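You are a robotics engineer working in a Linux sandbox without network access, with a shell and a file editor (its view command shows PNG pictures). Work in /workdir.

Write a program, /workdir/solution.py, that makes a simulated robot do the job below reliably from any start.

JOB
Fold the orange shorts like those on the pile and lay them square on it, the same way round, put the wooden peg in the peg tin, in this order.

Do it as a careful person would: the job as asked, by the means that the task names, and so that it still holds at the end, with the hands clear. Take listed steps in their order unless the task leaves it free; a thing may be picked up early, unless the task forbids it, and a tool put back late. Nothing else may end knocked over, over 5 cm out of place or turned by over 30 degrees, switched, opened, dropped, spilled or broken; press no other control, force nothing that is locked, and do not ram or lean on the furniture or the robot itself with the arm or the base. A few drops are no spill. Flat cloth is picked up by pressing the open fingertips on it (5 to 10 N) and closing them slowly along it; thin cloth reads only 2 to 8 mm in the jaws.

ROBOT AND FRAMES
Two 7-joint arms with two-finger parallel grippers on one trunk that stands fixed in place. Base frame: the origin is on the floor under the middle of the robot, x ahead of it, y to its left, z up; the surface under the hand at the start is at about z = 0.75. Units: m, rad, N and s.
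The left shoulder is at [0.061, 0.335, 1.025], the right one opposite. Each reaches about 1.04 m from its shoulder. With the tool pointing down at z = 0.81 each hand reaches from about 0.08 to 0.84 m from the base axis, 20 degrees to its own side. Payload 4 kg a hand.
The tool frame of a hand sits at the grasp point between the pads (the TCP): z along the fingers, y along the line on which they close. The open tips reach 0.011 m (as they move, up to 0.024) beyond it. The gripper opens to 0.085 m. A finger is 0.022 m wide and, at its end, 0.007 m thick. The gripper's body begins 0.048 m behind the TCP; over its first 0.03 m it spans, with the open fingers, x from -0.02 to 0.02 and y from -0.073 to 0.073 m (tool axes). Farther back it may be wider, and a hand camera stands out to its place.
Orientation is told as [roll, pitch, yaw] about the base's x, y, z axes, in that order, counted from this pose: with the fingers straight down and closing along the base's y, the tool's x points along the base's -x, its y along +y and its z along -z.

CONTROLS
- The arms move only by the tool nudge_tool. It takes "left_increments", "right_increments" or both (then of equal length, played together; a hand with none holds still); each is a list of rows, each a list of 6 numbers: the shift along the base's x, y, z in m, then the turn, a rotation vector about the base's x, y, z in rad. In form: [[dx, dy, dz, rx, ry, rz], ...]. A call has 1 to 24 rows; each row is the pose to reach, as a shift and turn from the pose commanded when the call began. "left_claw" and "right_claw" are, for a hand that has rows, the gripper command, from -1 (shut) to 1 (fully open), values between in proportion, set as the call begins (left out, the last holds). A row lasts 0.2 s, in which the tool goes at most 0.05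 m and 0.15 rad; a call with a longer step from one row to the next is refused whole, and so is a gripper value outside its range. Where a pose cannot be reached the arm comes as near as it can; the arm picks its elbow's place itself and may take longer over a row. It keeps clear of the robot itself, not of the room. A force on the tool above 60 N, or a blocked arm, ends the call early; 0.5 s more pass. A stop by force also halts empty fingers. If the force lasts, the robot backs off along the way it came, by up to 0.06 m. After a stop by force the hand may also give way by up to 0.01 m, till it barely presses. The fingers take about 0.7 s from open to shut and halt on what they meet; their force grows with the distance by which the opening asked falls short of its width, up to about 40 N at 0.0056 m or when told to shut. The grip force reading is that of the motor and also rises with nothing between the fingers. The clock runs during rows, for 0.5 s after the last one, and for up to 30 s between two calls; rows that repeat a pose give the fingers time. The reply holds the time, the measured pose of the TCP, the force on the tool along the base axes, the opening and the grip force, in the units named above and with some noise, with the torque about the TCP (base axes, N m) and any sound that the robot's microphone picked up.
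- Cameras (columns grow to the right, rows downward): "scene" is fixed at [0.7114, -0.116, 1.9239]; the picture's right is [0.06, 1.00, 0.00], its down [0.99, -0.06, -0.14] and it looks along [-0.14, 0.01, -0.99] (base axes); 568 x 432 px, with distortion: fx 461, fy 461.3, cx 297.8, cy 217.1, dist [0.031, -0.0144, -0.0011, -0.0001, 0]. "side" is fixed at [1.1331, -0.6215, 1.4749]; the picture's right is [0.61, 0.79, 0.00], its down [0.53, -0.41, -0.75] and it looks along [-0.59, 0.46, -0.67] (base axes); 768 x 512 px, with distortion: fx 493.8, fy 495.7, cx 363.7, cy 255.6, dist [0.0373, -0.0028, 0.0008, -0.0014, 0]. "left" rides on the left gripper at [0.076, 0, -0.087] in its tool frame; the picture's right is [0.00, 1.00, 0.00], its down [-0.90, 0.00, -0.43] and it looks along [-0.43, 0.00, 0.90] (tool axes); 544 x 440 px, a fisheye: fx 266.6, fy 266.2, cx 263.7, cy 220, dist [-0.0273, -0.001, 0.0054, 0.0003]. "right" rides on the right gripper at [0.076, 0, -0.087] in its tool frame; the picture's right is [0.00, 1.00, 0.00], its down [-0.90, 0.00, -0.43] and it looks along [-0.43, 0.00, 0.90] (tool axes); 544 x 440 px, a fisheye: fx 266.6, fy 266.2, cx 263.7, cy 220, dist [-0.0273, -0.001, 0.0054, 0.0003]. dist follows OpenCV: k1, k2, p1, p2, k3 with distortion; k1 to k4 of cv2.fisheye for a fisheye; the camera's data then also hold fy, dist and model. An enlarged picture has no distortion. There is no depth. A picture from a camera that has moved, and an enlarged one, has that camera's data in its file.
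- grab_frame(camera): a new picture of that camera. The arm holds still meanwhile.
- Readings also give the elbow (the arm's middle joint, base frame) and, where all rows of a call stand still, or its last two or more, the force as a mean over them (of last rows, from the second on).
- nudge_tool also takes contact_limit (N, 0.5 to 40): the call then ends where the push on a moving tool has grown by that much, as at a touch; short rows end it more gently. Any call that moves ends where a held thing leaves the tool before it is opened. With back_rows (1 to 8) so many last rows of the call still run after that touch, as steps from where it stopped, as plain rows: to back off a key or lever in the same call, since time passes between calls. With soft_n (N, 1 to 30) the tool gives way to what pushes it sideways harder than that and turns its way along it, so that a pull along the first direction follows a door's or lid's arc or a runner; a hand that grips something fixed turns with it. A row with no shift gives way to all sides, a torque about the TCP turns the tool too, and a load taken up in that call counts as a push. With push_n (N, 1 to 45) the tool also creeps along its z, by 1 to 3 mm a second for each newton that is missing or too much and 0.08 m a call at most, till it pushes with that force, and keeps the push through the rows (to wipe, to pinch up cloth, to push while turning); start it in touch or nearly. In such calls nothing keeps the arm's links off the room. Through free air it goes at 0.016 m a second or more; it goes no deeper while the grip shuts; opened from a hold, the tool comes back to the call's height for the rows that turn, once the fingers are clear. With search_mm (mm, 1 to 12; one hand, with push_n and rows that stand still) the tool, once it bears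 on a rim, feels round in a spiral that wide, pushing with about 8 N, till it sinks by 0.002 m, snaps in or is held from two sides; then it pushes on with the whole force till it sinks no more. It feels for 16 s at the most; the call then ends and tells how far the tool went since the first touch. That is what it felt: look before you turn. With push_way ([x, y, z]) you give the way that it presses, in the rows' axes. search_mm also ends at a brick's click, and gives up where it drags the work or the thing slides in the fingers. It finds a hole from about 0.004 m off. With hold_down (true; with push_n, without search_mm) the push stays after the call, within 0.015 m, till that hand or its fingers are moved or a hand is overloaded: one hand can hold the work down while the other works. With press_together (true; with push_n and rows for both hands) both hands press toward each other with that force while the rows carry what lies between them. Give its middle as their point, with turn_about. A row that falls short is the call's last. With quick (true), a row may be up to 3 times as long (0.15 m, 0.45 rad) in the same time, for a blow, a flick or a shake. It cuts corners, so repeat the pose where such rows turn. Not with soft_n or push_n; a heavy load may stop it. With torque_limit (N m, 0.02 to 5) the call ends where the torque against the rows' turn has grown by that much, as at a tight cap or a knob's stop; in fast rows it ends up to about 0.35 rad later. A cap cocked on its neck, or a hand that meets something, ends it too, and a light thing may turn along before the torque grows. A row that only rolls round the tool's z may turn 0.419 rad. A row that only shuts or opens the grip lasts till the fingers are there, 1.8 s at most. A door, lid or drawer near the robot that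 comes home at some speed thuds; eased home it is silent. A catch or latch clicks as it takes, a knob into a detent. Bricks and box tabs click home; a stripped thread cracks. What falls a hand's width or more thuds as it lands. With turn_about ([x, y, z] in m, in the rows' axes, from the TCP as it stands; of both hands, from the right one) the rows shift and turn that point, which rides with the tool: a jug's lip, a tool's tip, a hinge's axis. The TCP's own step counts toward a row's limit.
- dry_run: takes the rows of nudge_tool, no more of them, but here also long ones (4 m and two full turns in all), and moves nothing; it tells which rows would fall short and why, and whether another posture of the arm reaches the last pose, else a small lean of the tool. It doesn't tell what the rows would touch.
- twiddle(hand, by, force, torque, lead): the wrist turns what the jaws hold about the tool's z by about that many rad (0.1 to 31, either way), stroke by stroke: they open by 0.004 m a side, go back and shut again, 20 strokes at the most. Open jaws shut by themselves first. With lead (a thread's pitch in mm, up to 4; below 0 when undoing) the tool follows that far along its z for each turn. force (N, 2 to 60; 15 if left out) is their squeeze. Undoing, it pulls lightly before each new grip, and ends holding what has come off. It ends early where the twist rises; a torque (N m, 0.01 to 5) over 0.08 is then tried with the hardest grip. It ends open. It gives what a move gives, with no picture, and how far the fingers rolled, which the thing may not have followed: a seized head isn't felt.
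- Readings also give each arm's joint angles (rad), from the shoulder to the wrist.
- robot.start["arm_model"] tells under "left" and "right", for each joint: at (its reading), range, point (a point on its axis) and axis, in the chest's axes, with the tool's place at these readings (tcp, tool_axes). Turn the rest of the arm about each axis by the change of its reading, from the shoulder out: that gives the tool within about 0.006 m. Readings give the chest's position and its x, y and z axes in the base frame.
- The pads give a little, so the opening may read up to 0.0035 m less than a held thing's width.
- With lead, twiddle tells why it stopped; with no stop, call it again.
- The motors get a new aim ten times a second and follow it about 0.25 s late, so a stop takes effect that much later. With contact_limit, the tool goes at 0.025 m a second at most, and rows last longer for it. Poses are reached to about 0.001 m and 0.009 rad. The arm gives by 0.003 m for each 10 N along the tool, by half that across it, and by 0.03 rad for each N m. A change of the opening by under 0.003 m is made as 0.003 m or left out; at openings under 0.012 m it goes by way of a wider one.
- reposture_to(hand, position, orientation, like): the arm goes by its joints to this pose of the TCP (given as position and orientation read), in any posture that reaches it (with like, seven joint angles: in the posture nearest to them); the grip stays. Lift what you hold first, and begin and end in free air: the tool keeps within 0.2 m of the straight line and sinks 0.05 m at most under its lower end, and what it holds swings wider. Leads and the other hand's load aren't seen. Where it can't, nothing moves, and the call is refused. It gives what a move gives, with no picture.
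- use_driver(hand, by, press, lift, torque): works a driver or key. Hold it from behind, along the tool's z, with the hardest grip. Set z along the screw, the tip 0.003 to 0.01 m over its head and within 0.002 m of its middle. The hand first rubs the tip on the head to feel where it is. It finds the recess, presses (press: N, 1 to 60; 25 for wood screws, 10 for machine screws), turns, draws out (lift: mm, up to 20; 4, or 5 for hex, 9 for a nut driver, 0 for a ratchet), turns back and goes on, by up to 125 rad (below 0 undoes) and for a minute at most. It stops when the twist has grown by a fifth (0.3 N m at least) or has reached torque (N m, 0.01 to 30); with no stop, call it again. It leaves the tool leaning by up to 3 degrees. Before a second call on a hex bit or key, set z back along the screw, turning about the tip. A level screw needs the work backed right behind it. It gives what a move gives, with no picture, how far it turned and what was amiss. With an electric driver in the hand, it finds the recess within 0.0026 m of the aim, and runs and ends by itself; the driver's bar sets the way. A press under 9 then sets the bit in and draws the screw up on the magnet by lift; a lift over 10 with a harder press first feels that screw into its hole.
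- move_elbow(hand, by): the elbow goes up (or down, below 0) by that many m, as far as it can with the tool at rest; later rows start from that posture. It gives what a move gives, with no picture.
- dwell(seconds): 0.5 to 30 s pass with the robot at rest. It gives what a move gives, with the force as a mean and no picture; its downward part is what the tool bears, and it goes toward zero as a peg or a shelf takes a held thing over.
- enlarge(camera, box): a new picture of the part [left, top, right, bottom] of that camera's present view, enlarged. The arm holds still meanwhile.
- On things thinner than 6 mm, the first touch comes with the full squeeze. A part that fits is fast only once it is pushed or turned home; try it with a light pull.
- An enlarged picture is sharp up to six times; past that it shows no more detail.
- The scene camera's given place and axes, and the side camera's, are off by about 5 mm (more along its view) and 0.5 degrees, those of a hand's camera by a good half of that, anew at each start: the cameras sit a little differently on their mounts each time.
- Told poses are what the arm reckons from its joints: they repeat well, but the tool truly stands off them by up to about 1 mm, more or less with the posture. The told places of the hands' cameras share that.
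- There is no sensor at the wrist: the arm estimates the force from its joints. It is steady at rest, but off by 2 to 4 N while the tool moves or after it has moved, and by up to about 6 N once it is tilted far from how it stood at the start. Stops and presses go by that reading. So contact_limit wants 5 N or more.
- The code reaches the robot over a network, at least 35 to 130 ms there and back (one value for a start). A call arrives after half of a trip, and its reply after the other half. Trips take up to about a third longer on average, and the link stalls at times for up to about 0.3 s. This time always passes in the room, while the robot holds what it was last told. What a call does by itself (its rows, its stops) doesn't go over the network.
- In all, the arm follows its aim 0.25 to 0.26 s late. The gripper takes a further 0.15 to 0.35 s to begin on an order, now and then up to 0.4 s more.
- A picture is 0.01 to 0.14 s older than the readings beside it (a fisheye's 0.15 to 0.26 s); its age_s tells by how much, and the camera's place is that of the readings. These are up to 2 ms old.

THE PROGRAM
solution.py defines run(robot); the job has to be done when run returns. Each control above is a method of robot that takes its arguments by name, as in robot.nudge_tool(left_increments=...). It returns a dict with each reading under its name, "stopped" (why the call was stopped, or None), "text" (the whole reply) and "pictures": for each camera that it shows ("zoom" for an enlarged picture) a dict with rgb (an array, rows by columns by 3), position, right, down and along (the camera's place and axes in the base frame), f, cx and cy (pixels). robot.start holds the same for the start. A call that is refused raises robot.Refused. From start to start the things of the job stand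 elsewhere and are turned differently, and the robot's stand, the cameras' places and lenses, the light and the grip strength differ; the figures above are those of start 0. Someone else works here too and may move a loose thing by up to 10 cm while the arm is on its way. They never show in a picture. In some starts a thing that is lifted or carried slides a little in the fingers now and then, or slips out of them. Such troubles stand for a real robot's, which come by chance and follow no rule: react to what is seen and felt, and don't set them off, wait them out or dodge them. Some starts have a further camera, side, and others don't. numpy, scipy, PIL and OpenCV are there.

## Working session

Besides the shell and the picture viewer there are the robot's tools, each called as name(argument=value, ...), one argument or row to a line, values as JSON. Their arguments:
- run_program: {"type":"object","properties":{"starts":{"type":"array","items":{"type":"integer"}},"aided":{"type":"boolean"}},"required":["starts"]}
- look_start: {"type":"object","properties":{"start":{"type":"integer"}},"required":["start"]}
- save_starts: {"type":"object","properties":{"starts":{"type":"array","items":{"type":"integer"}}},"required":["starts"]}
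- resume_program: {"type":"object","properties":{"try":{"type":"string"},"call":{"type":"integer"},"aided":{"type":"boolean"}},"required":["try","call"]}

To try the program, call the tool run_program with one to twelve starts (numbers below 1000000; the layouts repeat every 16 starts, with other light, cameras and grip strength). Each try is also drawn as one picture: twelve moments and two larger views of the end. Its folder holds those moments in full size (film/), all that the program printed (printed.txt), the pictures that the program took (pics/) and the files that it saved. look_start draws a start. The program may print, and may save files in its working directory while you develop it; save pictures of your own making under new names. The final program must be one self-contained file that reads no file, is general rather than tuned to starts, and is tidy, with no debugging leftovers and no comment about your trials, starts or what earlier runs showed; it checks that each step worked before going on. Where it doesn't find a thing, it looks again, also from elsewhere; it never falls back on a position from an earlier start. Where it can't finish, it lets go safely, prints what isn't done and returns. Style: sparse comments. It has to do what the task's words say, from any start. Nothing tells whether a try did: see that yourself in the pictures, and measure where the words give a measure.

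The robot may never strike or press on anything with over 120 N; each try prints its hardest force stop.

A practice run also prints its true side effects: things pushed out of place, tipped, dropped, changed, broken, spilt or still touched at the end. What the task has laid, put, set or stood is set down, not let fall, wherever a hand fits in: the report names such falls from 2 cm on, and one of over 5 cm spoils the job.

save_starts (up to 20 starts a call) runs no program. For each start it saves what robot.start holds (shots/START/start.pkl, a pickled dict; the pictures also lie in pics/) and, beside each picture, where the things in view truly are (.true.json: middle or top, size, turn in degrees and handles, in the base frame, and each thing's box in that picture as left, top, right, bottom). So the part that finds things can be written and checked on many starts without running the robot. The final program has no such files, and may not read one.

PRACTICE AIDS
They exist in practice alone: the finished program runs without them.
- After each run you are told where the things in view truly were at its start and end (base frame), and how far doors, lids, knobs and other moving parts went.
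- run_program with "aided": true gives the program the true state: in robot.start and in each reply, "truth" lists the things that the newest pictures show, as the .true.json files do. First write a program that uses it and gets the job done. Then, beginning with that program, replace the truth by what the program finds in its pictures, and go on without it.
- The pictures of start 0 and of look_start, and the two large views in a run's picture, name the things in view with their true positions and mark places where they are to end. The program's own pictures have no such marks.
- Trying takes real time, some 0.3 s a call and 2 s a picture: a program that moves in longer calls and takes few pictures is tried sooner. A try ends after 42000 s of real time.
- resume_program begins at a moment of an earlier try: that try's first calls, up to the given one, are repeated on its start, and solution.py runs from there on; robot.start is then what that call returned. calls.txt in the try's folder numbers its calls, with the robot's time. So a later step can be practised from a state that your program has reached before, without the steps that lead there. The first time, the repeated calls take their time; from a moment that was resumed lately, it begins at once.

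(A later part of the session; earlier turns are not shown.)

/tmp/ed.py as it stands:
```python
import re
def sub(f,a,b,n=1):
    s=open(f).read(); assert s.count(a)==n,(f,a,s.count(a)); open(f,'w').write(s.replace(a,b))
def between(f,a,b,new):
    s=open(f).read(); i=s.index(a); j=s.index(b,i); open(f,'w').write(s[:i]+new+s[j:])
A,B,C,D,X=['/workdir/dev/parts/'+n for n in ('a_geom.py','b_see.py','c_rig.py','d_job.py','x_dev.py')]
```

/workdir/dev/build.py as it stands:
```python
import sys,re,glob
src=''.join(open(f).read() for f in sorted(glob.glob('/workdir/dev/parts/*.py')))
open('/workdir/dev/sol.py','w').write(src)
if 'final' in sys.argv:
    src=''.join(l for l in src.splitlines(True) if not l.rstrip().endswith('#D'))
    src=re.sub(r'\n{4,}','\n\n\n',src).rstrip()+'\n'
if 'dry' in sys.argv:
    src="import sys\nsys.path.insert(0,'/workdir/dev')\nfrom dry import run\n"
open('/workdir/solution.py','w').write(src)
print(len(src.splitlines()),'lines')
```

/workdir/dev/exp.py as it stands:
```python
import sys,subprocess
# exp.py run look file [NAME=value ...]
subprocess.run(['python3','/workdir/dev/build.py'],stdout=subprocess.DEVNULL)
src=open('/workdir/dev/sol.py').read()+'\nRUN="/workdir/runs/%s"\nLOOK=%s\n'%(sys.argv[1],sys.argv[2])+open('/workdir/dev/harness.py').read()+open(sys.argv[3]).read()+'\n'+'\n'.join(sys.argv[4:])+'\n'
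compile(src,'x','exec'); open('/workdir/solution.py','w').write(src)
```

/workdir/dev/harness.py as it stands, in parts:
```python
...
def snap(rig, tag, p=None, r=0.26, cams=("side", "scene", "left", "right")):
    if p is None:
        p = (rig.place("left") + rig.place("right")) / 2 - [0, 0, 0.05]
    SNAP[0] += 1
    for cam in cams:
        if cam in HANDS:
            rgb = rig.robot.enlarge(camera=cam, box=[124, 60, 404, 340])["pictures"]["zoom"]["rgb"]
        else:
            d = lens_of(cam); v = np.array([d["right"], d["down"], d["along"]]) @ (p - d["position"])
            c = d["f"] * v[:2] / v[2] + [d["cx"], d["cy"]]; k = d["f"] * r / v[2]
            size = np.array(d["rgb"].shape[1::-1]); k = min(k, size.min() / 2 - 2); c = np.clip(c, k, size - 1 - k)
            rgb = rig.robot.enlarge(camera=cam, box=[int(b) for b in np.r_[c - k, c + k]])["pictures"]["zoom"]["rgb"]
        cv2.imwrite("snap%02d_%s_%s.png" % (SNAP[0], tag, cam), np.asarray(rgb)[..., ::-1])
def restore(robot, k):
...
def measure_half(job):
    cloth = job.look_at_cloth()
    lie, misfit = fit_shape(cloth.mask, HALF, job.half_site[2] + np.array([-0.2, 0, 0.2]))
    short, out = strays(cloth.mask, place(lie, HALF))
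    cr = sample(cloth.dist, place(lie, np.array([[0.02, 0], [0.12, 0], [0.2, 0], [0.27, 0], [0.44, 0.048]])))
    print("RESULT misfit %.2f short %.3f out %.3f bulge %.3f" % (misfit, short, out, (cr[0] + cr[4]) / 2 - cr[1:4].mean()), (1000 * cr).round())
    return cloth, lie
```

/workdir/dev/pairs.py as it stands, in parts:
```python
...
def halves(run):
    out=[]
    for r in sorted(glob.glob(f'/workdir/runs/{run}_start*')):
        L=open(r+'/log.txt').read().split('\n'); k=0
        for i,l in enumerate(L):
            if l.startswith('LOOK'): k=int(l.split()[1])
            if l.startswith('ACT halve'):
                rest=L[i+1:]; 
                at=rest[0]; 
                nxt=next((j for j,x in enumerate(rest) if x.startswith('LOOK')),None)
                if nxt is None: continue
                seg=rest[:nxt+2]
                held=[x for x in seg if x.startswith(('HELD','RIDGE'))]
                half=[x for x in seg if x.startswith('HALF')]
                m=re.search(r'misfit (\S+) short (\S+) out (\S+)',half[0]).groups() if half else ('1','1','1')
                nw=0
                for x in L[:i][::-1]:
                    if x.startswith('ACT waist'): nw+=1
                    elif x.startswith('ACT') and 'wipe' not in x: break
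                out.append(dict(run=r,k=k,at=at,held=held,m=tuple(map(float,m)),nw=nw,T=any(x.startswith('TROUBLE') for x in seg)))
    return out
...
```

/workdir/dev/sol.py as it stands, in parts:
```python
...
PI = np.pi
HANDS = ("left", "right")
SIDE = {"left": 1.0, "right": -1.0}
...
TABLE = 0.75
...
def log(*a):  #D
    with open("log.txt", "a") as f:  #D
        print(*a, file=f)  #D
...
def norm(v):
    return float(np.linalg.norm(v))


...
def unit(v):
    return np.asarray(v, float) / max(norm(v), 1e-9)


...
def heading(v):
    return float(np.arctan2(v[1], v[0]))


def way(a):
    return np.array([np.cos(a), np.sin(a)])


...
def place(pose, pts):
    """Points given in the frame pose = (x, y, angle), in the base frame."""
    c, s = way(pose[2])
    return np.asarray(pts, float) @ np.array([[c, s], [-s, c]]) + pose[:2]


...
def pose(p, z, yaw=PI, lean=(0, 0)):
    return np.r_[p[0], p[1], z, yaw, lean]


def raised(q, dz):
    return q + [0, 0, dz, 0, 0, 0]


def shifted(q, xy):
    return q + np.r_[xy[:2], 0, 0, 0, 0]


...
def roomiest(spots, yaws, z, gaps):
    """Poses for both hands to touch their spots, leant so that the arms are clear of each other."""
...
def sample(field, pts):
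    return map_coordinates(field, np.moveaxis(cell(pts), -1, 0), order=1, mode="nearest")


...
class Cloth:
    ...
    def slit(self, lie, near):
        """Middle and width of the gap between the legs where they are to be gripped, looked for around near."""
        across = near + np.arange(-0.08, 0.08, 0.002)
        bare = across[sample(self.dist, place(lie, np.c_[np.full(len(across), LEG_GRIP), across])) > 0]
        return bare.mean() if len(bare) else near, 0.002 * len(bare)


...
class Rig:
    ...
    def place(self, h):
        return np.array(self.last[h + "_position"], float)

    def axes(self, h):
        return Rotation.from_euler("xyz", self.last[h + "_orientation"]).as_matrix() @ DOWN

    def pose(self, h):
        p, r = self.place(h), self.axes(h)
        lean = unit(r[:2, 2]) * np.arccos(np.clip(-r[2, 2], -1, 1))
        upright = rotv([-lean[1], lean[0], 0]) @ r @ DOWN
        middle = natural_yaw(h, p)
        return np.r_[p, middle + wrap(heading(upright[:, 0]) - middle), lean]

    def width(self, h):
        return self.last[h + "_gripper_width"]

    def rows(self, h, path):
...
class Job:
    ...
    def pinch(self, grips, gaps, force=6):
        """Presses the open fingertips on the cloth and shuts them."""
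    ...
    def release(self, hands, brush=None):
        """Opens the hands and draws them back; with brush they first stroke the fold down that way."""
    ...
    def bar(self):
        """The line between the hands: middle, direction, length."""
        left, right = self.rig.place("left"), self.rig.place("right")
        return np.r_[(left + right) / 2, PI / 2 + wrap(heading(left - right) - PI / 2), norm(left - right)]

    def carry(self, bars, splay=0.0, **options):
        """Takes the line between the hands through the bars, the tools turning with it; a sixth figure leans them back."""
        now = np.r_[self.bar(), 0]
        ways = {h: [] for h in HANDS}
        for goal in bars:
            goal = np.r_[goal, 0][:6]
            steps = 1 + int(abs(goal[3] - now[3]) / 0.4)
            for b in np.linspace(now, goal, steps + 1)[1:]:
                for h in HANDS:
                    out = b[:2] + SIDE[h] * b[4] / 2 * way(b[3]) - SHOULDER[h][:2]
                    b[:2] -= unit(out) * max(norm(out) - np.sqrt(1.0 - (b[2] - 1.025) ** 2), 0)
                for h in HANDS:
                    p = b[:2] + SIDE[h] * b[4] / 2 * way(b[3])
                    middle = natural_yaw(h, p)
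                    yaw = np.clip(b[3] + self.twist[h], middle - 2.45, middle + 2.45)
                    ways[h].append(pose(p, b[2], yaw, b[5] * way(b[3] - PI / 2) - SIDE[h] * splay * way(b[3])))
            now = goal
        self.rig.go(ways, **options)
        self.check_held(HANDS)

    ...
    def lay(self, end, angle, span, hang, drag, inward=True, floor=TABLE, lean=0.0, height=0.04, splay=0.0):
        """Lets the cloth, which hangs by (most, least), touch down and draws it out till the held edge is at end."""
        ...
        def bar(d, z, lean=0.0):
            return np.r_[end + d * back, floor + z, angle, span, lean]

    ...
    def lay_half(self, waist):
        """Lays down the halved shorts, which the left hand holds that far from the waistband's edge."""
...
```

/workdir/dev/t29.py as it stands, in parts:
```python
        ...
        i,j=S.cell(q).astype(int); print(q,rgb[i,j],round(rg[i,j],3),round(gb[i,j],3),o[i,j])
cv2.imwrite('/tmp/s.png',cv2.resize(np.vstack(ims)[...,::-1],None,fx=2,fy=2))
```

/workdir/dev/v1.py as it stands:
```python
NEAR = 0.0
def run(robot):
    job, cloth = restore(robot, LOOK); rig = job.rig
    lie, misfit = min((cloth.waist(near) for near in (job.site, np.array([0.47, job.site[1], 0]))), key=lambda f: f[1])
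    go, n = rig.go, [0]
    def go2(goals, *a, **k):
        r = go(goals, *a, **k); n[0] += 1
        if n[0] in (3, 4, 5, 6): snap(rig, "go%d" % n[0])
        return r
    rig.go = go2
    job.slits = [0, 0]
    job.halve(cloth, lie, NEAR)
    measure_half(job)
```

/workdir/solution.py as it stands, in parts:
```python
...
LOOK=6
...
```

```bash
cd /workdir; python3 - <<'EOF'
s=open('dev/harness.py').read()
s=s.replace('''size = np.array(d["rgb"].shape[1::-1]); c = np.clip(c, k, size - 1 - k)''','''size = np.array(d["rgb"].shape[1::-1]); k = min(k, size.min() / 2 - 2); c = np.clip(c, k, size - 1 - k)''')
open('dev/harness.py','w').write(s)
EOF
python3 dev/exp.py 025_start5034 6 dev/v1.py NEAR=0.015; ls runs/026_start5034 runs | tail -30; cat runs/026_start5034/log.txt | cut -c1-200; cat runs/025_start5034/pics/000_side.json
```

```text
024_start5025
024_start5028
024_start5031
024_start5034
025_start49
025_start50
025_start5000
025_start5011
025_start5014
025_start5020
025_start5024
025_start5034
025_start52
025_start55
025_start56
025_start58
026_start5034

runs/026_start5034:
calls.txt
film
film.png
log.txt
pics
printed.txt
snap01_go3_left.png
snap01_go3_right.png
snap01_go3_scene.png
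snap01_go3_side.png
solution.py
SLIT 0.015 -> 0.015 width 0.000
ACT halve
  at [0.018 0.004] 0.015 gap 0.180 [ 0.39 -0.08  0.77  3.3   0.89  0.14] [ 0.77 -0.01  0.76  3.3   0.3   0.05]
  n14  5s t178.5 l 0.390 -0.083 0.813 w75.3 F3 q1.6,0.9 r 0.768 -0.009 0.810 w85.3 F1 q0.4,1.2
  n2 c 10s t181.3 l 0.390 -0.079 0.771 w75.6 F5 q1.5,1.0 r 0.769 -0.008 0.766 w85.3 F1 q0.4,1.2 stopped in row 2 (left hand): the force on the tool changed by as much as was asked; the commanded pose 
  n1 p 5s t182.0 l 0.392 -0.080 0.770 w75.9 F7 q1.5,1.0 r 0.770 -0.007 0.765 w85.3 F6 q0.4,1.2
  n2 p 57s t187.8 l 0.399 -0.079 0.775 w6.7 F22 q1.5,1.0 r 0.772 -0.003 0.778 w5.1 F12 q0.4,1.2
HELD 6.7 5.1
  n4  14s t189.2 l 0.398 -0.078 0.835 w5.9 F4 q1.6,0.9 r 0.769 -0.007 0.835 w4.1 F2 q0.4,1.2
RIDGE 5.9 4.1
  n21  58s t195.2 l 0.548 0.110 1.119 w5.9 F3 q0.1,0.7 r 0.771 -0.195 1.120 w4.1 F2 q0.2,0.8
{"position": [0.851, 0.3305, 1.4422], "right": [-0.5238, 0.8519, 0.0], "down": [0.5933, 0.3648, -0.7175], "along": [-0.6112, -0.3758, -0.6965], "f": 586.9, "cx": 363.7, "cy": 255.6, "fy": 589.1, "dist": [0.0373, -0.0028, 0.0008, -0.0014, 0], "model": "radial", "age_s": 0.041}
```

resume_program(
  try="025_start5034",
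  call=88,
  aided=true,
)

```text
start 5034: the program ran to its end; ended at 210 s after 31 calls; force stops 0; side effects: none; picture: runs/027_start5034/film.png
truly, at the start (base frame, m): orange walking shorts middle [0.487, -0.124, 0.782], its own corners (two of the hem, then the upper outer ends) [[0.542, -0.144, 0.751], [0.525, -0.015, 0.751], [0.407, -0.003, 0.752], [0.391, -0.154, 0.753]], the middle of its top edge [0.462, -0.047, 0.752], 18% lying open; wooden peg middle [0.481, 0.279, 0.755], turned 61.0 degrees; peg tin top [0.346, 0.193, 0.754], turned -119.0 degrees; peg tin middle [0.346, 0.193, 0.765], turned -119.0 degrees
truly, at the end (base frame, m): orange walking shorts middle [0.613, -0.04, 0.757], its own corners (two of the hem, then the upper outer ends) [[0.612, -0.311, 0.751], [0.625, -0.313, 0.772], [0.764, 0.141, 0.773], [0.777, 0.131, 0.758]], the middle of its top edge [0.615, 0.216, 0.76], 48% lying open; wooden peg middle [0.481, 0.279, 0.755], turned 61.0 degrees; peg tin top [0.346, 0.193, 0.754], turned -119.0 degrees
RESULT misfit 0.16 short 0.007 out 0.017 bulge -0.011 [ -8.  -4.  -4.  -1. -19.]
```

```bash
cd /workdir; cat > dev/snaps2.py <<'EOF'
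import sys,glob,cv2,numpy as np
# snaps2.py size cams run...
size=int(sys.argv[1]); cams=sys.argv[2].split(','); rows=[]
for run in sys.argv[3:]:
    d=glob.glob(f'/workdir/runs/{run}_start*')[0]
    for cam in cams:
        ims=[]
        for f in sorted(glob.glob(f'{d}/snap*_{cam}.png')):
            t=cv2.resize(cv2.imread(f),(size,size),interpolation=cv2.INTER_AREA); cv2.putText(t,run+' '+f.split('/')[-1][7:-4],(2,12),0,0.45,(255,255,0),1); ims.append(t)
        rows.append(ims)
n=max(map(len,rows)); z=np.zeros((size,size,3),np.uint8)
cv2.imwrite('/tmp/s.png',np.vstack([np.hstack(r+[z]*(n-len(r))) for r in rows]))
EOF
python3 dev/snaps2.py 400 side,scene,left,right 027; cat runs/027_start5034/log.txt | cut -c1-160
```

```text
SLIT 0.015 -> 0.015 width 0.000
ACT halve
  at [0.018 0.004] 0.015 gap 0.180 [ 0.39 -0.08  0.77  3.3   0.89  0.14] [ 0.77 -0.01  0.76  3.3   0.3   0.05]
  n14  4s t178.6 l 0.389 -0.082 0.812 w75.3 F3 q1.6,0.9 r 0.767 -0.009 0.810 w85.3 F2 q0.4,1.2
  n2 c 8s t181.4 l 0.391 -0.080 0.771 w75.6 F4 q1.5,1.0 r 0.769 -0.007 0.766 w85.3 F1 q0.4,1.2 stopped in row 2 (left hand): the force on the tool changed by as
  n1 p 5s t182.2 l 0.393 -0.080 0.770 w75.9 F7 q1.5,1.0 r 0.770 -0.007 0.765 w85.3 F5 q0.4,1.2
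  n2 p 32s t185.9 l 0.399 -0.078 0.776 w6.7 F23 q1.5,1.0 r 0.772 -0.003 0.778 w4.1 F12 q0.4,1.2
HELD 6.7 4.1
  n4  14s t187.3 l 0.397 -0.079 0.835 w5.1 F4 q1.6,0.9 r 0.768 -0.008 0.836 w4.1 F2 q0.4,1.1
RIDGE 5.1 4.1
  n22  57s t193.3 l 0.549 0.110 1.120 w5.1 F3 q0.1,0.7 r 0.771 -0.195 1.120 w4.1 F2 q0.2,0.8
  n11  28s t196.6 l 0.838 0.078 1.059 w5.1 F3 q0.1,1.0 r 0.677 -0.262 1.060 w4.1 F3 q0.1,0.8
  n19  55s t201.8 l 0.613 0.189 0.791 w5.1 F3 q-0.4,1.0 r 0.450 -0.155 0.790 w4.1 F2 q1.4,0.8
  n1  11s t203.6 l 0.612 0.189 0.791 w40.0 F3 q-0.4,1.0 r 0.450 -0.155 0.791 w40.0 F1 q1.4,0.8
  n6  8s t205.6 l 0.565 0.215 0.900 w40.0 F3 q-0.6,0.6 r 0.403 -0.127 0.900 w40.0 F2 q1.8,0.6
  n16  3s t209.4 l 0.530 0.105 1.260 w85.3 F2 q0.2,0.5 r 0.529 -0.175 1.261 w84.8 F1 q0.8,0.4
LOOK 1 area 0.120 ([[0.612, -0.311, 0.751], [0.625, -0.313, 0.772], [0.764, 0.141, 0.773], [0.777, 0.131, 0.758]], [0.615, 0.216, 0.76], 0.48, 0.784)
```

View /tmp/s.png

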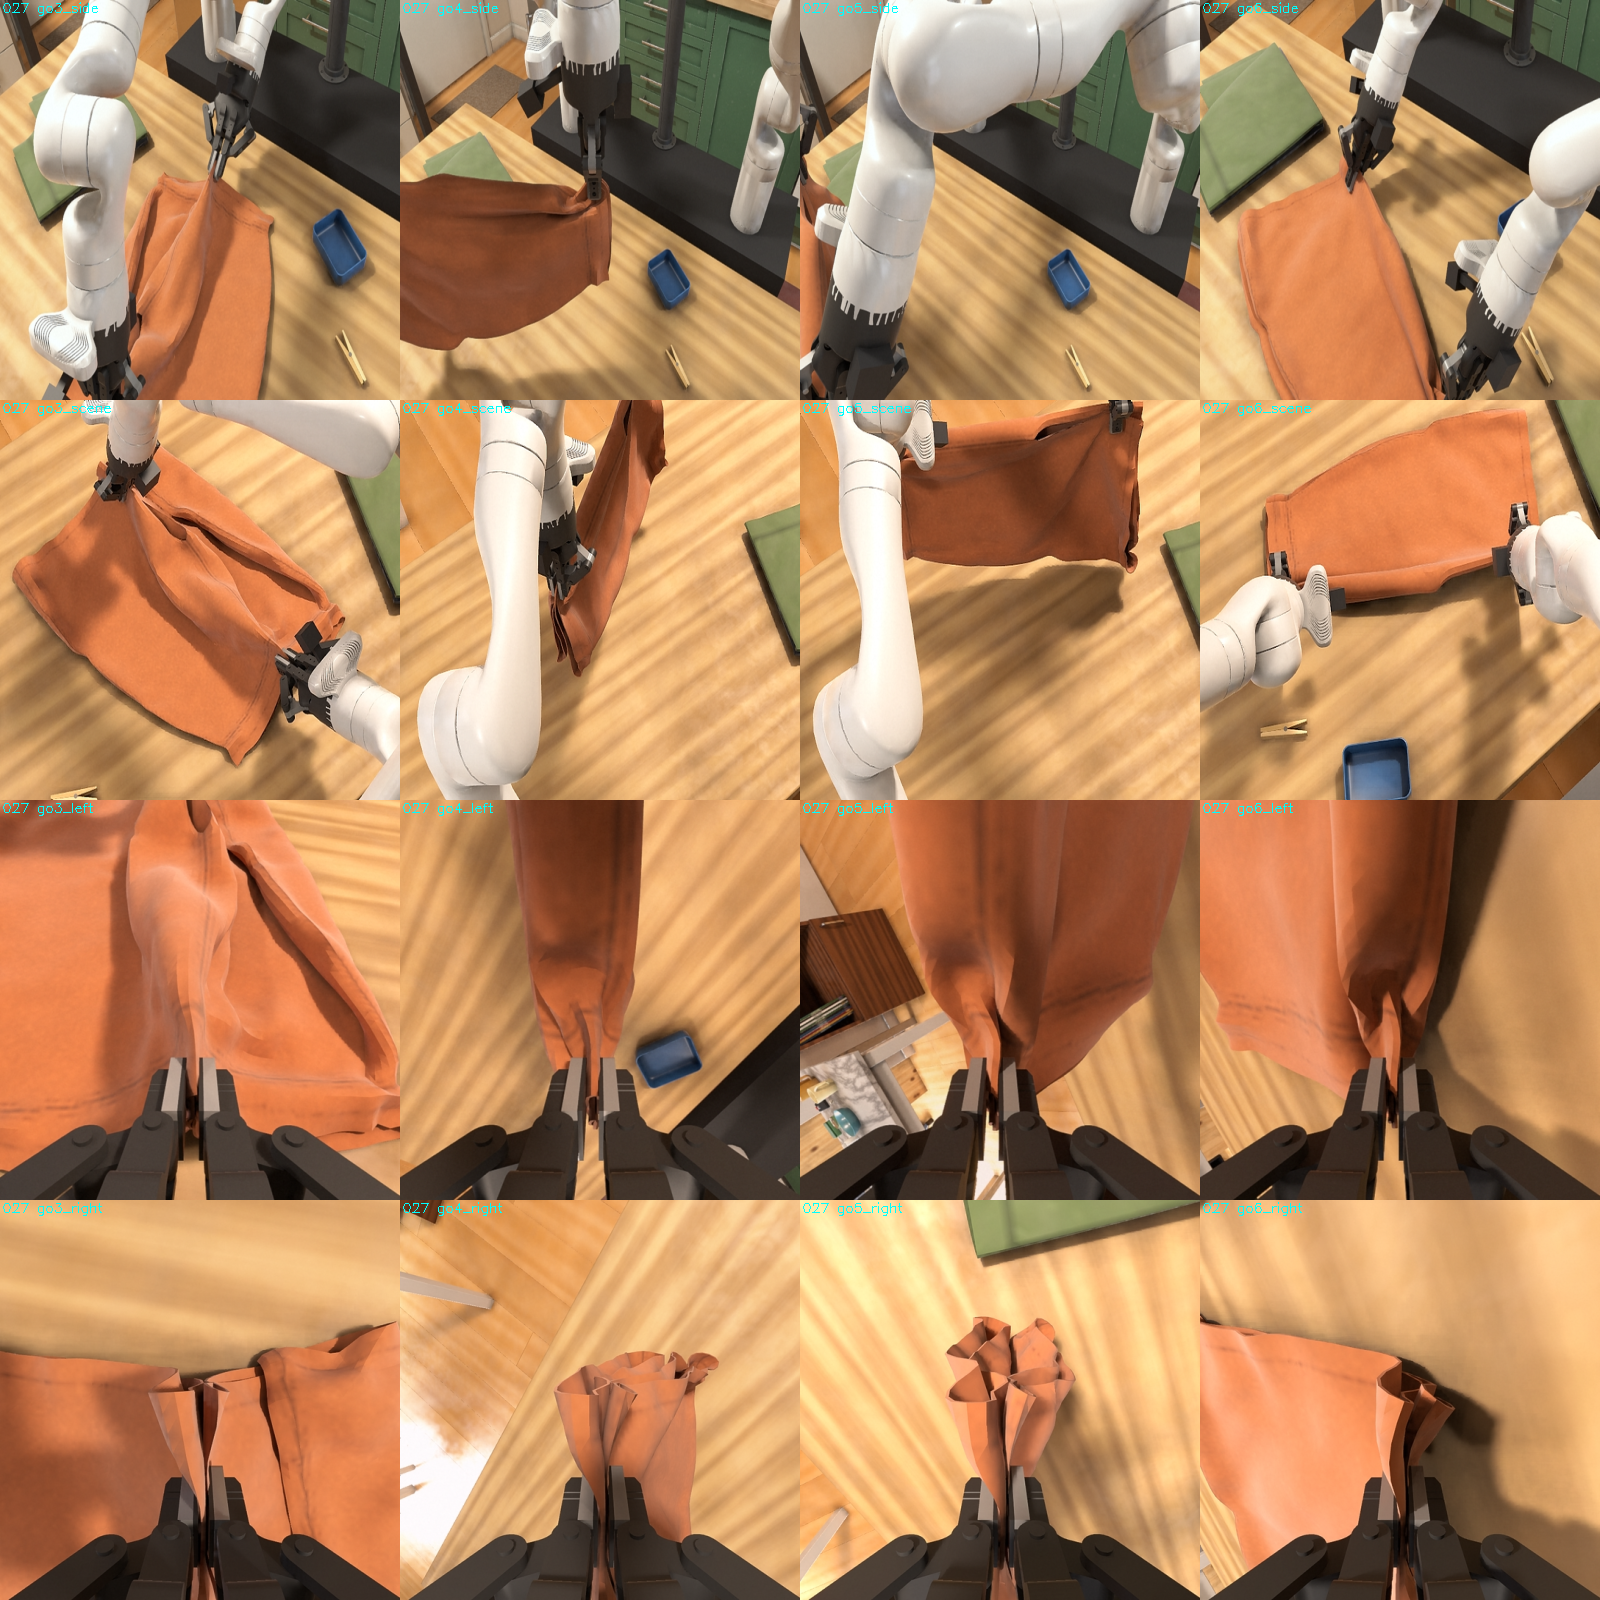

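```bash
cd /workdir; cat > dev/v2.py <<'EOF'
W = 0.018
def run(robot):
    job, cloth = restore(robot, LOOK); rig = job.rig
    job.twist = {h: rig.pose(h)[3] - job.bar()[3] for h in HANDS}
    go, n = rig.go, [0]
    def go2(goals, *a, **k):
        r = go(goals, *a, **k); n[0] += 1
        if n[0] in (1, 2, 3, 4): snap(rig, "go%d" % n[0], cams=("scene", "left", "right"))
        return r
    rig.go = go2
    snap(rig, "ridge", cams=("scene", "left", "right"))
    job.lay_half(W)
    measure_half(job)
EOF
sed -i 's/box=\[124, 60, 404, 340\]/box=[104, 0, 424, 320]/' dev/harness.py; python3 dev/exp.py 025_start5034 6 dev/v2.py
```

```text
(no output)
```

resume_program(
  try="025_start5034",
  call=93,
  aided=true,
)

```text
start 5034: the program ran to its end; ended at 210 s after 25 calls; force stops 0; side effects: none; picture: runs/028_start5034/film.png
truly, at the start (base frame, m): orange walking shorts middle [0.487, -0.124, 0.782], its own corners (two of the hem, then the upper outer ends) [[0.542, -0.144, 0.751], [0.525, -0.015, 0.751], [0.407, -0.003, 0.752], [0.391, -0.154, 0.753]], the middle of its top edge [0.462, -0.047, 0.752], 18% lying open; wooden peg middle [0.481, 0.279, 0.755], turned 61.0 degrees; peg tin top [0.346, 0.193, 0.754], turned -119.0 degrees; peg tin middle [0.346, 0.193, 0.765], turned -119.0 degrees
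truly, at the end (base frame, m): orange walking shorts middle [0.612, -0.042, 0.759], its own corners (two of the hem, then the upper outer ends) [[0.606, -0.313, 0.752], [0.63, -0.312, 0.765], [0.765, 0.138, 0.772], [0.77, 0.129, 0.756]], the middle of its top edge [0.611, 0.21, 0.774], 44% lying open; wooden peg middle [0.481, 0.279, 0.755], turned 61.0 degrees; peg tin top [0.346, 0.193, 0.754], turned -119.0 degrees
RESULT misfit 0.23 short 0.023 out 0.012 bulge -0.028 [ -4.  18.  19.  22. -14.]
```

```bash
cd /workdir; python3 dev/snaps2.py 360 scene,left,right 028
```

```text
(no output)
```

View /tmp/s.png

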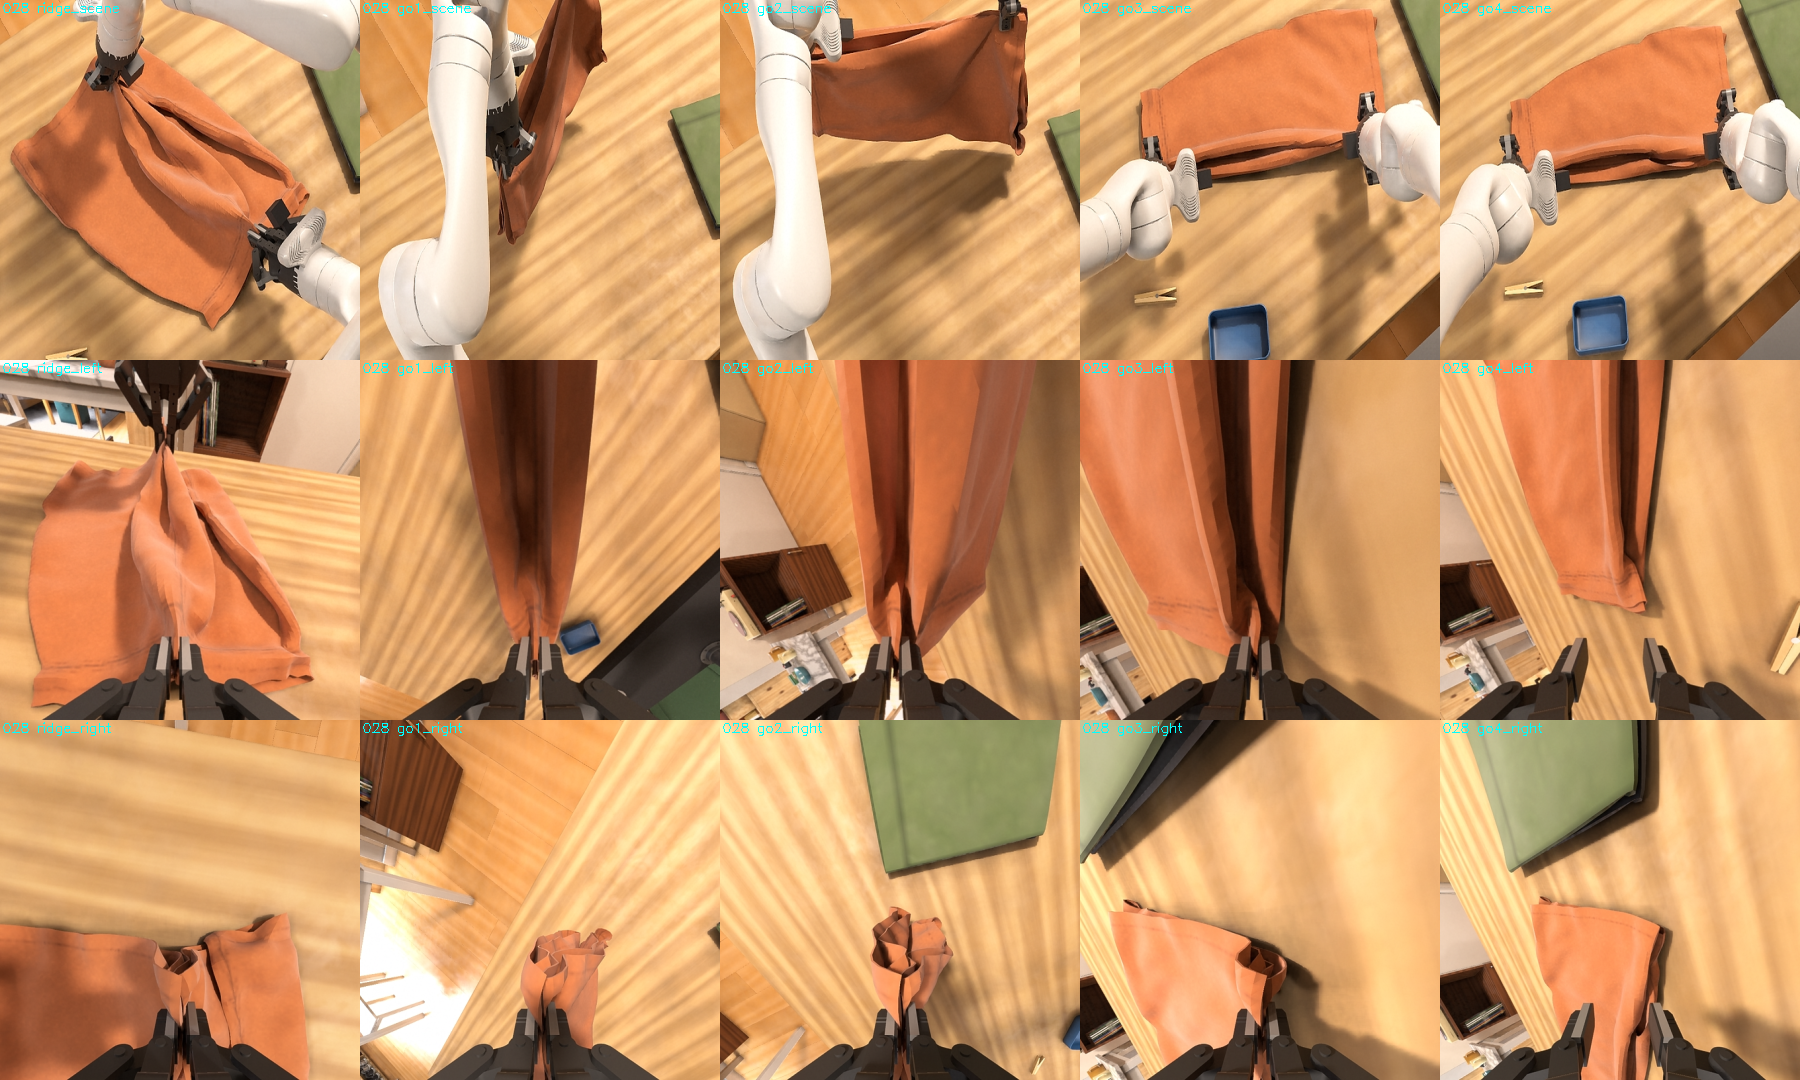

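```bash
cd /workdir; cp -r dev/parts dev/parts_025; python3 - <<'EOF'
import sys; sys.path.insert(0,'/tmp')
from ed import *
sub(D,'''    def carry(self, bars, splay=0.0, **options):
        """Takes the line between the hands through the bars, the tools turning with it; a sixth figure leans them back."""
        now = np.r_[self.bar(), 0]
''','''    def carry(self, bars, splay=0.0, **options):
        """Takes the line between the hands through the bars, the tools turning with it; a sixth figure leans them back."""
        now = np.r_[self.bar(), 0]
        splay = dict(zip(HANDS, np.broadcast_to(splay, 2)))
''')
sub(D,"- SIDE[h] * splay * way(b[3])","- SIDE[h] * splay[h] * way(b[3])")
EOF
cat > dev/v3.py <<'EOF'
W, S1, S2, DS, UG = 0.018, (0.9, 0.2), (0.6, 0.2), 0.0, 0.395
def lay_half(self, waist):
    now, site = self.bar(), self.half_site
    ends = place(site, [[waist, 0.025], [UG, 0.055]])
    span = norm(ends[0] - ends[1]) + DS
    log("span", span, now[4])
    self.carry([np.r_[now[:2], 0.95, now[3], span], np.r_[now[:2], 1.1, now[3], span], np.r_[0.66, now[1], 1.12, 2.2, span]], S1)
    self.lay(ends.mean(0), heading(ends[0] - ends[1]), span, (0.25, 0.168), 0.07, lean=0.6, splay=S2)
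    self.release(HANDS, -0.055 * way(site[2] + PI / 2))
def run(robot):
    job, cloth = restore(robot, LOOK); rig = job.rig
    job.twist = {h: rig.pose(h)[3] - job.bar()[3] for h in HANDS}
    go, n = rig.go, [0]
    def go2(goals, *a, **k):
        r = go(goals, *a, **k); n[0] += 1
        if n[0] in (1, 2, 3, 4): snap(rig, "go%d" % n[0], cams=("scene", "left"))
        return r
    rig.go = go2
    lay_half(job, W)
    measure_half(job)
EOF
python3 dev/exp.py 025_start5034 6 dev/v3.py
```

```text
(no output)
```

resume_program(
  try="025_start5034",
  call=93,
  aided=true,
)

```text
start 5034: the program ran to its end; ended at 224 s after 20 calls; force stops 0; side effects: none; picture: runs/029_start5034/film.png
truly, at the start (base frame, m): orange walking shorts middle [0.487, -0.124, 0.782], its own corners (two of the hem, then the upper outer ends) [[0.542, -0.144, 0.751], [0.525, -0.015, 0.751], [0.407, -0.003, 0.752], [0.391, -0.154, 0.753]], the middle of its top edge [0.462, -0.047, 0.752], 18% lying open; wooden peg middle [0.481, 0.279, 0.755], turned 61.0 degrees; peg tin top [0.346, 0.193, 0.754], turned -119.0 degrees; peg tin middle [0.346, 0.193, 0.765], turned -119.0 degrees
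truly, at the end (base frame, m): orange walking shorts middle [0.611, -0.051, 0.76], its own corners (two of the hem, then the upper outer ends) [[0.566, -0.269, 0.752], [0.612, -0.318, 0.764], [0.766, 0.129, 0.767], [0.774, 0.114, 0.753]], the middle of its top edge [0.61, 0.202, 0.754], 44% lying open; wooden peg middle [0.481, 0.279, 0.755], turned 61.0 degrees; peg tin top [0.346, 0.193, 0.754], turned -119.0 degrees
RESULT misfit 0.26 short 0.021 out 0.013 bulge -0.026 [ -2.  17.  19.  20. -12.]
```

```bash
cd /workdir; python3 dev/snaps2.py 300 scene,left 029; cut -c1-200 runs/029*/log.txt
```

```text
span 0.3781917503066401 0.37916952672914
  n16  50s t191.9 l 0.550 0.109 1.120 w5.1 F4 q2.1,-0.7 r 0.771 -0.197 1.120 w5.1 F3 q0.1,0.8
  n11  34s t195.7 l 0.837 0.079 1.061 w5.1 F4 q2.9,-1.2 r 0.677 -0.262 1.060 w5.1 F3 q0.0,0.7
  n21  58s t201.0 l 0.612 0.187 0.789 w5.1 F2 q2.3,-1.6 r 0.449 -0.155 0.791 w5.1 F2 q1.2,0.7
  n1  12s t202.6 l 0.613 0.188 0.790 w40.0 F1 q2.3,-1.6 r 0.450 -0.155 0.791 w40.5 F2 q1.2,0.7
  n6  9s t205.1 l 0.566 0.214 0.899 w40.0 F2 q2.1,-1.4 r 0.402 -0.127 0.900 w40.5 F2 q1.9,0.6
  n16  3s t209.2 l 0.531 0.110 1.243 w85.3 F3 q3.1,-0.6 r 0.530 -0.176 1.260 w84.8 F1 q0.8,0.4 left hand out of reach, approached as far as the arm can: row 16 (row 16: joint 1 at its end (1 is at the
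  repose 9s t219.5 l 0.450 0.550 1.119 w85.3 F2 q-0.8,0.3 r 0.530 -0.176 1.260 w84.8 F1 q0.8,0.4
  n11  3s t223.1 l 0.531 0.106 1.261 w85.3 F3 q0.3,0.5 r 0.530 -0.175 1.260 w84.8 F1 q0.8,0.4
LOOK 1 area 0.109 ([[0.566, -0.269, 0.752], [0.612, -0.318, 0.764], [0.766, 0.129, 0.767], [0.774, 0.114, 0.753]], [0.61, 0.202, 0.754], 0.44, 0.796)
```

View /tmp/s.png

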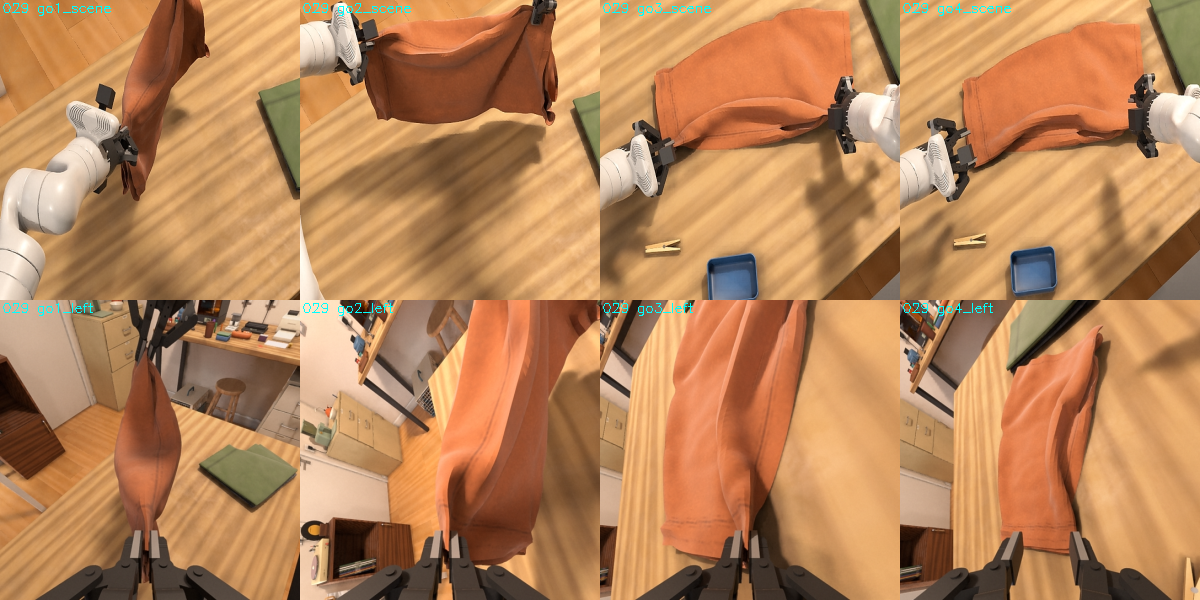

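```bash
cd /workdir; cp dev/parts_025/d_job.py dev/parts/d_job.py; cat > dev/v4.py <<'EOF'
W, UG, DS = 0.018, 0.395, 0.012
def tip(rig, h):
    return rig.place(h) + 0.02 * rig.axes(h)[:, 2]
def report(rig, tag):
    d = unit(tip(rig, "left") - tip(rig, "right"))
    print(tag, "tips %.3f" % norm(tip(rig, "left") - tip(rig, "right")), "pull", *["%.1f" % (-SIDE[h] * d @ rig.last[h + "_ft_force"]) for h in HANDS], "w", *["%.1f" % (1000 * rig.width(h)) for h in HANDS])
def lay_half(self, waist):
    now, site = self.bar(), self.half_site
    ends = place(site, [[waist, 0.025], [UG, 0.055]])
    span = norm(ends[0] - ends[1]) + DS
    self.carry([np.r_[now[:2], 0.95, now[3], span], np.r_[now[:2], 1.1, now[3], span], np.r_[0.66, now[1], 1.12, 2.2, span]])
    report(self.rig, "up"); snap(self.rig, "up", cams=("scene", "left"))
    self.lay(ends.mean(0), heading(ends[0] - ends[1]), span, (0.25, 0.168), 0.07, lean=0.6)
    report(self.rig, "laid"); snap(self.rig, "laid", cams=("scene", "left"))
    self.release(HANDS, -0.055 * way(site[2] + PI / 2))
def run(robot):
    job, cloth = restore(robot, LOOK); rig = job.rig
    job.twist = {h: rig.pose(h)[3] - job.bar()[3] for h in HANDS}
    rig.go({h: raised(rig.pose(h), 0.022) for h in HANDS}, rest=2)
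    report(rig, "low"); snap(rig, "low", cams=("scene", "left"))
    for k in range(3):
        d = way(job.bar()[3]) * (0.005 if k < 2 else 0.003)
        rig.go({h: shifted(rig.pose(h), SIDE[h] * d) for h in HANDS}, rest=2)
        report(rig, "s%d" % k); snap(rig, "s%d" % k, cams=("scene", "left"))
    lay_half(job, W)
    measure_half(job)
EOF
python3 dev/exp.py 025_start5034 6 dev/v4.py
```

```text
(no output)
```

resume_program(
  try="025_start5034",
  call=92,
  aided=true,
)

```text
start 5034: the program ran to its end; ended at 213 s after 26 calls; force stops 0; side effects: none; picture: runs/030_start5034/film.png
truly, at the start (base frame, m): orange walking shorts middle [0.487, -0.124, 0.782], its own corners (two of the hem, then the upper outer ends) [[0.542, -0.144, 0.751], [0.525, -0.015, 0.751], [0.407, -0.003, 0.752], [0.391, -0.154, 0.753]], the middle of its top edge [0.462, -0.047, 0.752], 18% lying open; wooden peg middle [0.481, 0.279, 0.755], turned 61.0 degrees; peg tin top [0.346, 0.193, 0.754], turned -119.0 degrees; peg tin middle [0.346, 0.193, 0.765], turned -119.0 degrees
truly, at the end (base frame, m): orange walking shorts middle [0.611, -0.04, 0.759], its own corners (two of the hem, then the upper outer ends) [[0.617, -0.325, 0.752], [0.631, -0.313, 0.767], [0.765, 0.141, 0.77], [0.772, 0.127, 0.754]], the middle of its top edge [0.617, 0.219, 0.764], 45% lying open; wooden peg middle [0.481, 0.279, 0.755], turned 61.0 degrees; peg tin top [0.346, 0.193, 0.754], turned -119.0 degrees
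low tips 0.368 pull 3.0 0.8 w 5.1 5.1
s0 tips 0.378 pull 5.6 0.3 w 5.1 5.1
s1 tips 0.387 pull 5.4 1.6 w 5.1 5.1
s2 tips 0.394 pull 5.9 1.7 w 5.1 5.1
up tips 0.390 pull 3.1 2.7 w 5.1 5.1
laid tips 0.391 pull 3.0 4.2 w 5.1 5.1
RESULT misfit 0.25 short 0.023 out 0.011 bulge -0.029 [ -7.  16.  19.  23. -12.]
```

```bash
cd /workdir; python3 dev/snaps2.py 300 scene,left 030
```

```text
(no output)
```

View /tmp/s.png

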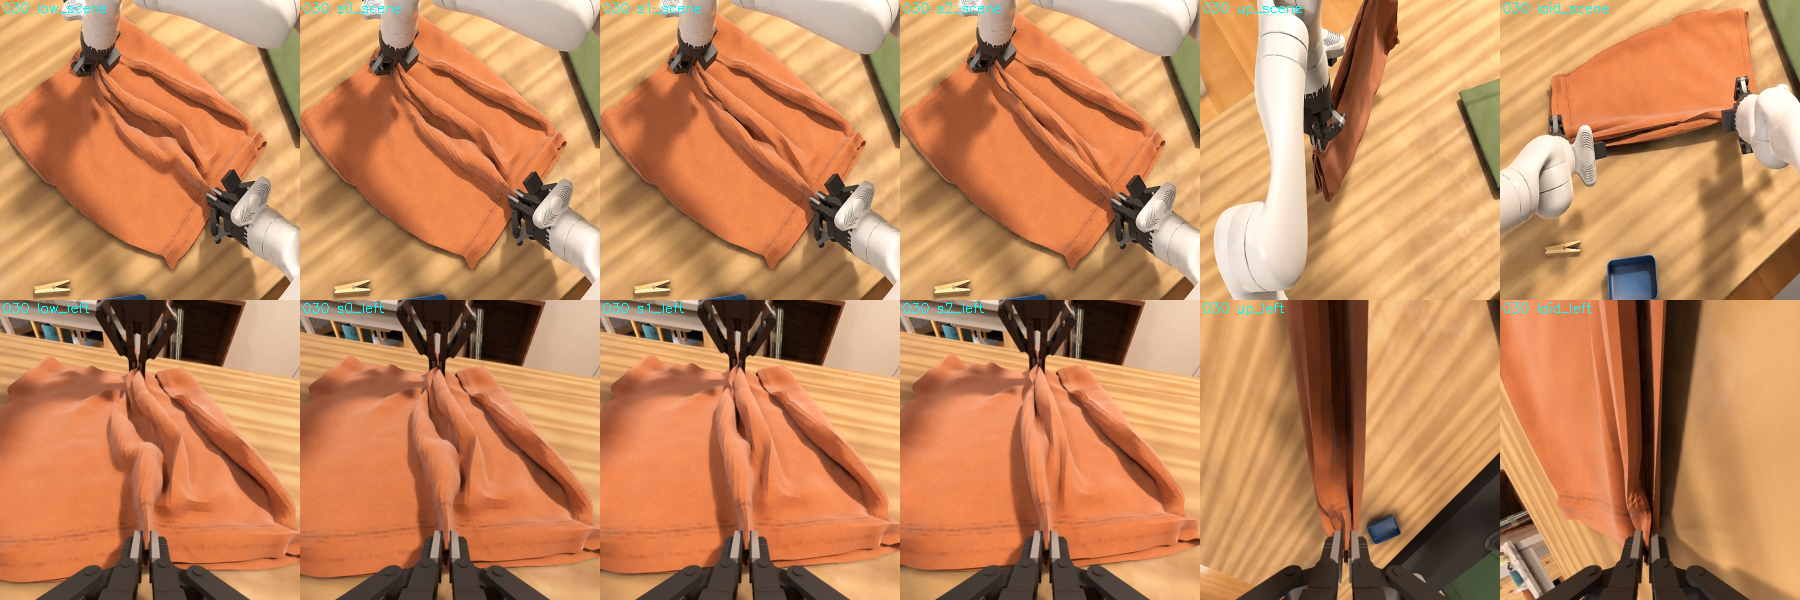

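```bash
cd /workdir; cat > dev/v5.py <<'EOF'
UG, DS, GL, GR, NEAR, LOW, FORCE, CLEAR = 0.395, 0.0, 0.075, 0.085, 0.0, False, 10, 0.2
def lay_half(self, waist):
    now, site = self.bar(), self.half_site
    ends = place(site, [[waist, 0.025], [UG, 0.02 + 0.29 * (UG - 0.275)]])
    span = norm(ends[0] - ends[1]) + DS
    self.carry([np.r_[now[:2], 0.95, now[3], span], np.r_[now[:2], 1.1, now[3], span], np.r_[0.66, now[1], 1.12, 2.2, span]])
    snap(self.rig, "up", cams=("scene", "left", "right"))
    self.lay(ends.mean(0), heading(ends[0] - ends[1]), span, (0.25, 0.168), 0.07, lean=0.6)
    snap(self.rig, "laid", cams=("scene", "left", "right"))
    self.release(HANDS, -0.055 * way(site[2] + PI / 2))
def run(robot):
    global LEG_GRIP
    LEG_GRIP = UG
    job, cloth = restore(robot, LOOK); rig = job.rig
    lie, misfit = min((cloth.waist(near) for near in (job.site, np.array([0.47, job.site[1], 0]))), key=lambda f: f[1])
    middle, width = cloth.slit(lie, NEAR)
    gaps = {"left": GL, "right": GR}
    waist = np.c_[np.arange(0.015, 0.07, 0.003), np.full(19, 0.004)]
    depth = np.max([sample(cloth.dist, place(lie, waist + [0, v])) for v in (-0.04, 0.04)], axis=0)
    waist = waist[np.argmax(depth <= max(-0.016, depth.min()))]
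    spots = {"left": place(lie, waist), "right": place(lie, [UG, middle])}
    grips = roomiest(spots, dict.fromkeys(HANDS, lie[2] + PI), TABLE, gaps)
    job.pinch(grips, gaps, force=FORCE); held = [rig.width(h) for h in HANDS]
    rig.go({h: raised(rig.pose(h), 0.07) for h in HANDS}, speed=0.035, rest=2)
    print("slit %.3f %.3f" % (middle, width), "held", np.round(held, 4), [round(rig.width(h), 4) for h in HANDS])
    snap(rig, "ridge", cams=("scene", "left", "right"))
    lay_half(job, waist[0])
    measure_half(job)
    snap(rig, "end", p=np.r_[place(job.half_site, [0.23, 0.14]), 0.75], r=0.3, cams=("scene",))
EOF
python3 dev/exp.py 025_start5034 6 dev/v5.py NEAR=0.005 UG=0.34 GL=0.06 GR=0.065 DS=0.005
```

```text
(no output)
```

resume_program(
  try="025_start5034",
  call=88,
  aided=true,
)

```text
start 5034: the program ran to its end; ended at 212 s after 25 calls; force stops 0; side effects: none; picture: runs/031_start5034/film.png
truly, at the start (base frame, m): orange walking shorts middle [0.487, -0.124, 0.782], its own corners (two of the hem, then the upper outer ends) [[0.542, -0.144, 0.751], [0.525, -0.015, 0.751], [0.407, -0.003, 0.752], [0.391, -0.154, 0.753]], the middle of its top edge [0.462, -0.047, 0.752], 18% lying open; wooden peg middle [0.481, 0.279, 0.755], turned 61.0 degrees; peg tin top [0.346, 0.193, 0.754], turned -119.0 degrees; peg tin middle [0.346, 0.193, 0.765], turned -119.0 degrees
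truly, at the end (base frame, m): orange walking shorts middle [0.612, -0.049, 0.758], its own corners (two of the hem, then the upper outer ends) [[0.624, -0.319, 0.752], [0.618, -0.322, 0.776], [0.77, 0.127, 0.784], [0.778, 0.098, 0.751]], the middle of its top edge [0.638, 0.204, 0.753], 47% lying open; wooden peg middle [0.481, 0.279, 0.755], turned 61.0 degrees; peg tin top [0.346, 0.193, 0.754], turned -119.0 degrees
slit 0.005 0.000 held [0.0084 0.0065] [0.0081, 0.0041]
RESULT misfit 0.10 short 0.009 out 0.012 bulge -0.006 [ -3.  -3.  -1.  -1. -12.]
```

```bash
cd /workdir; python3 dev/snaps2.py 300 scene,left,right 031
```

```text
(no output)
```

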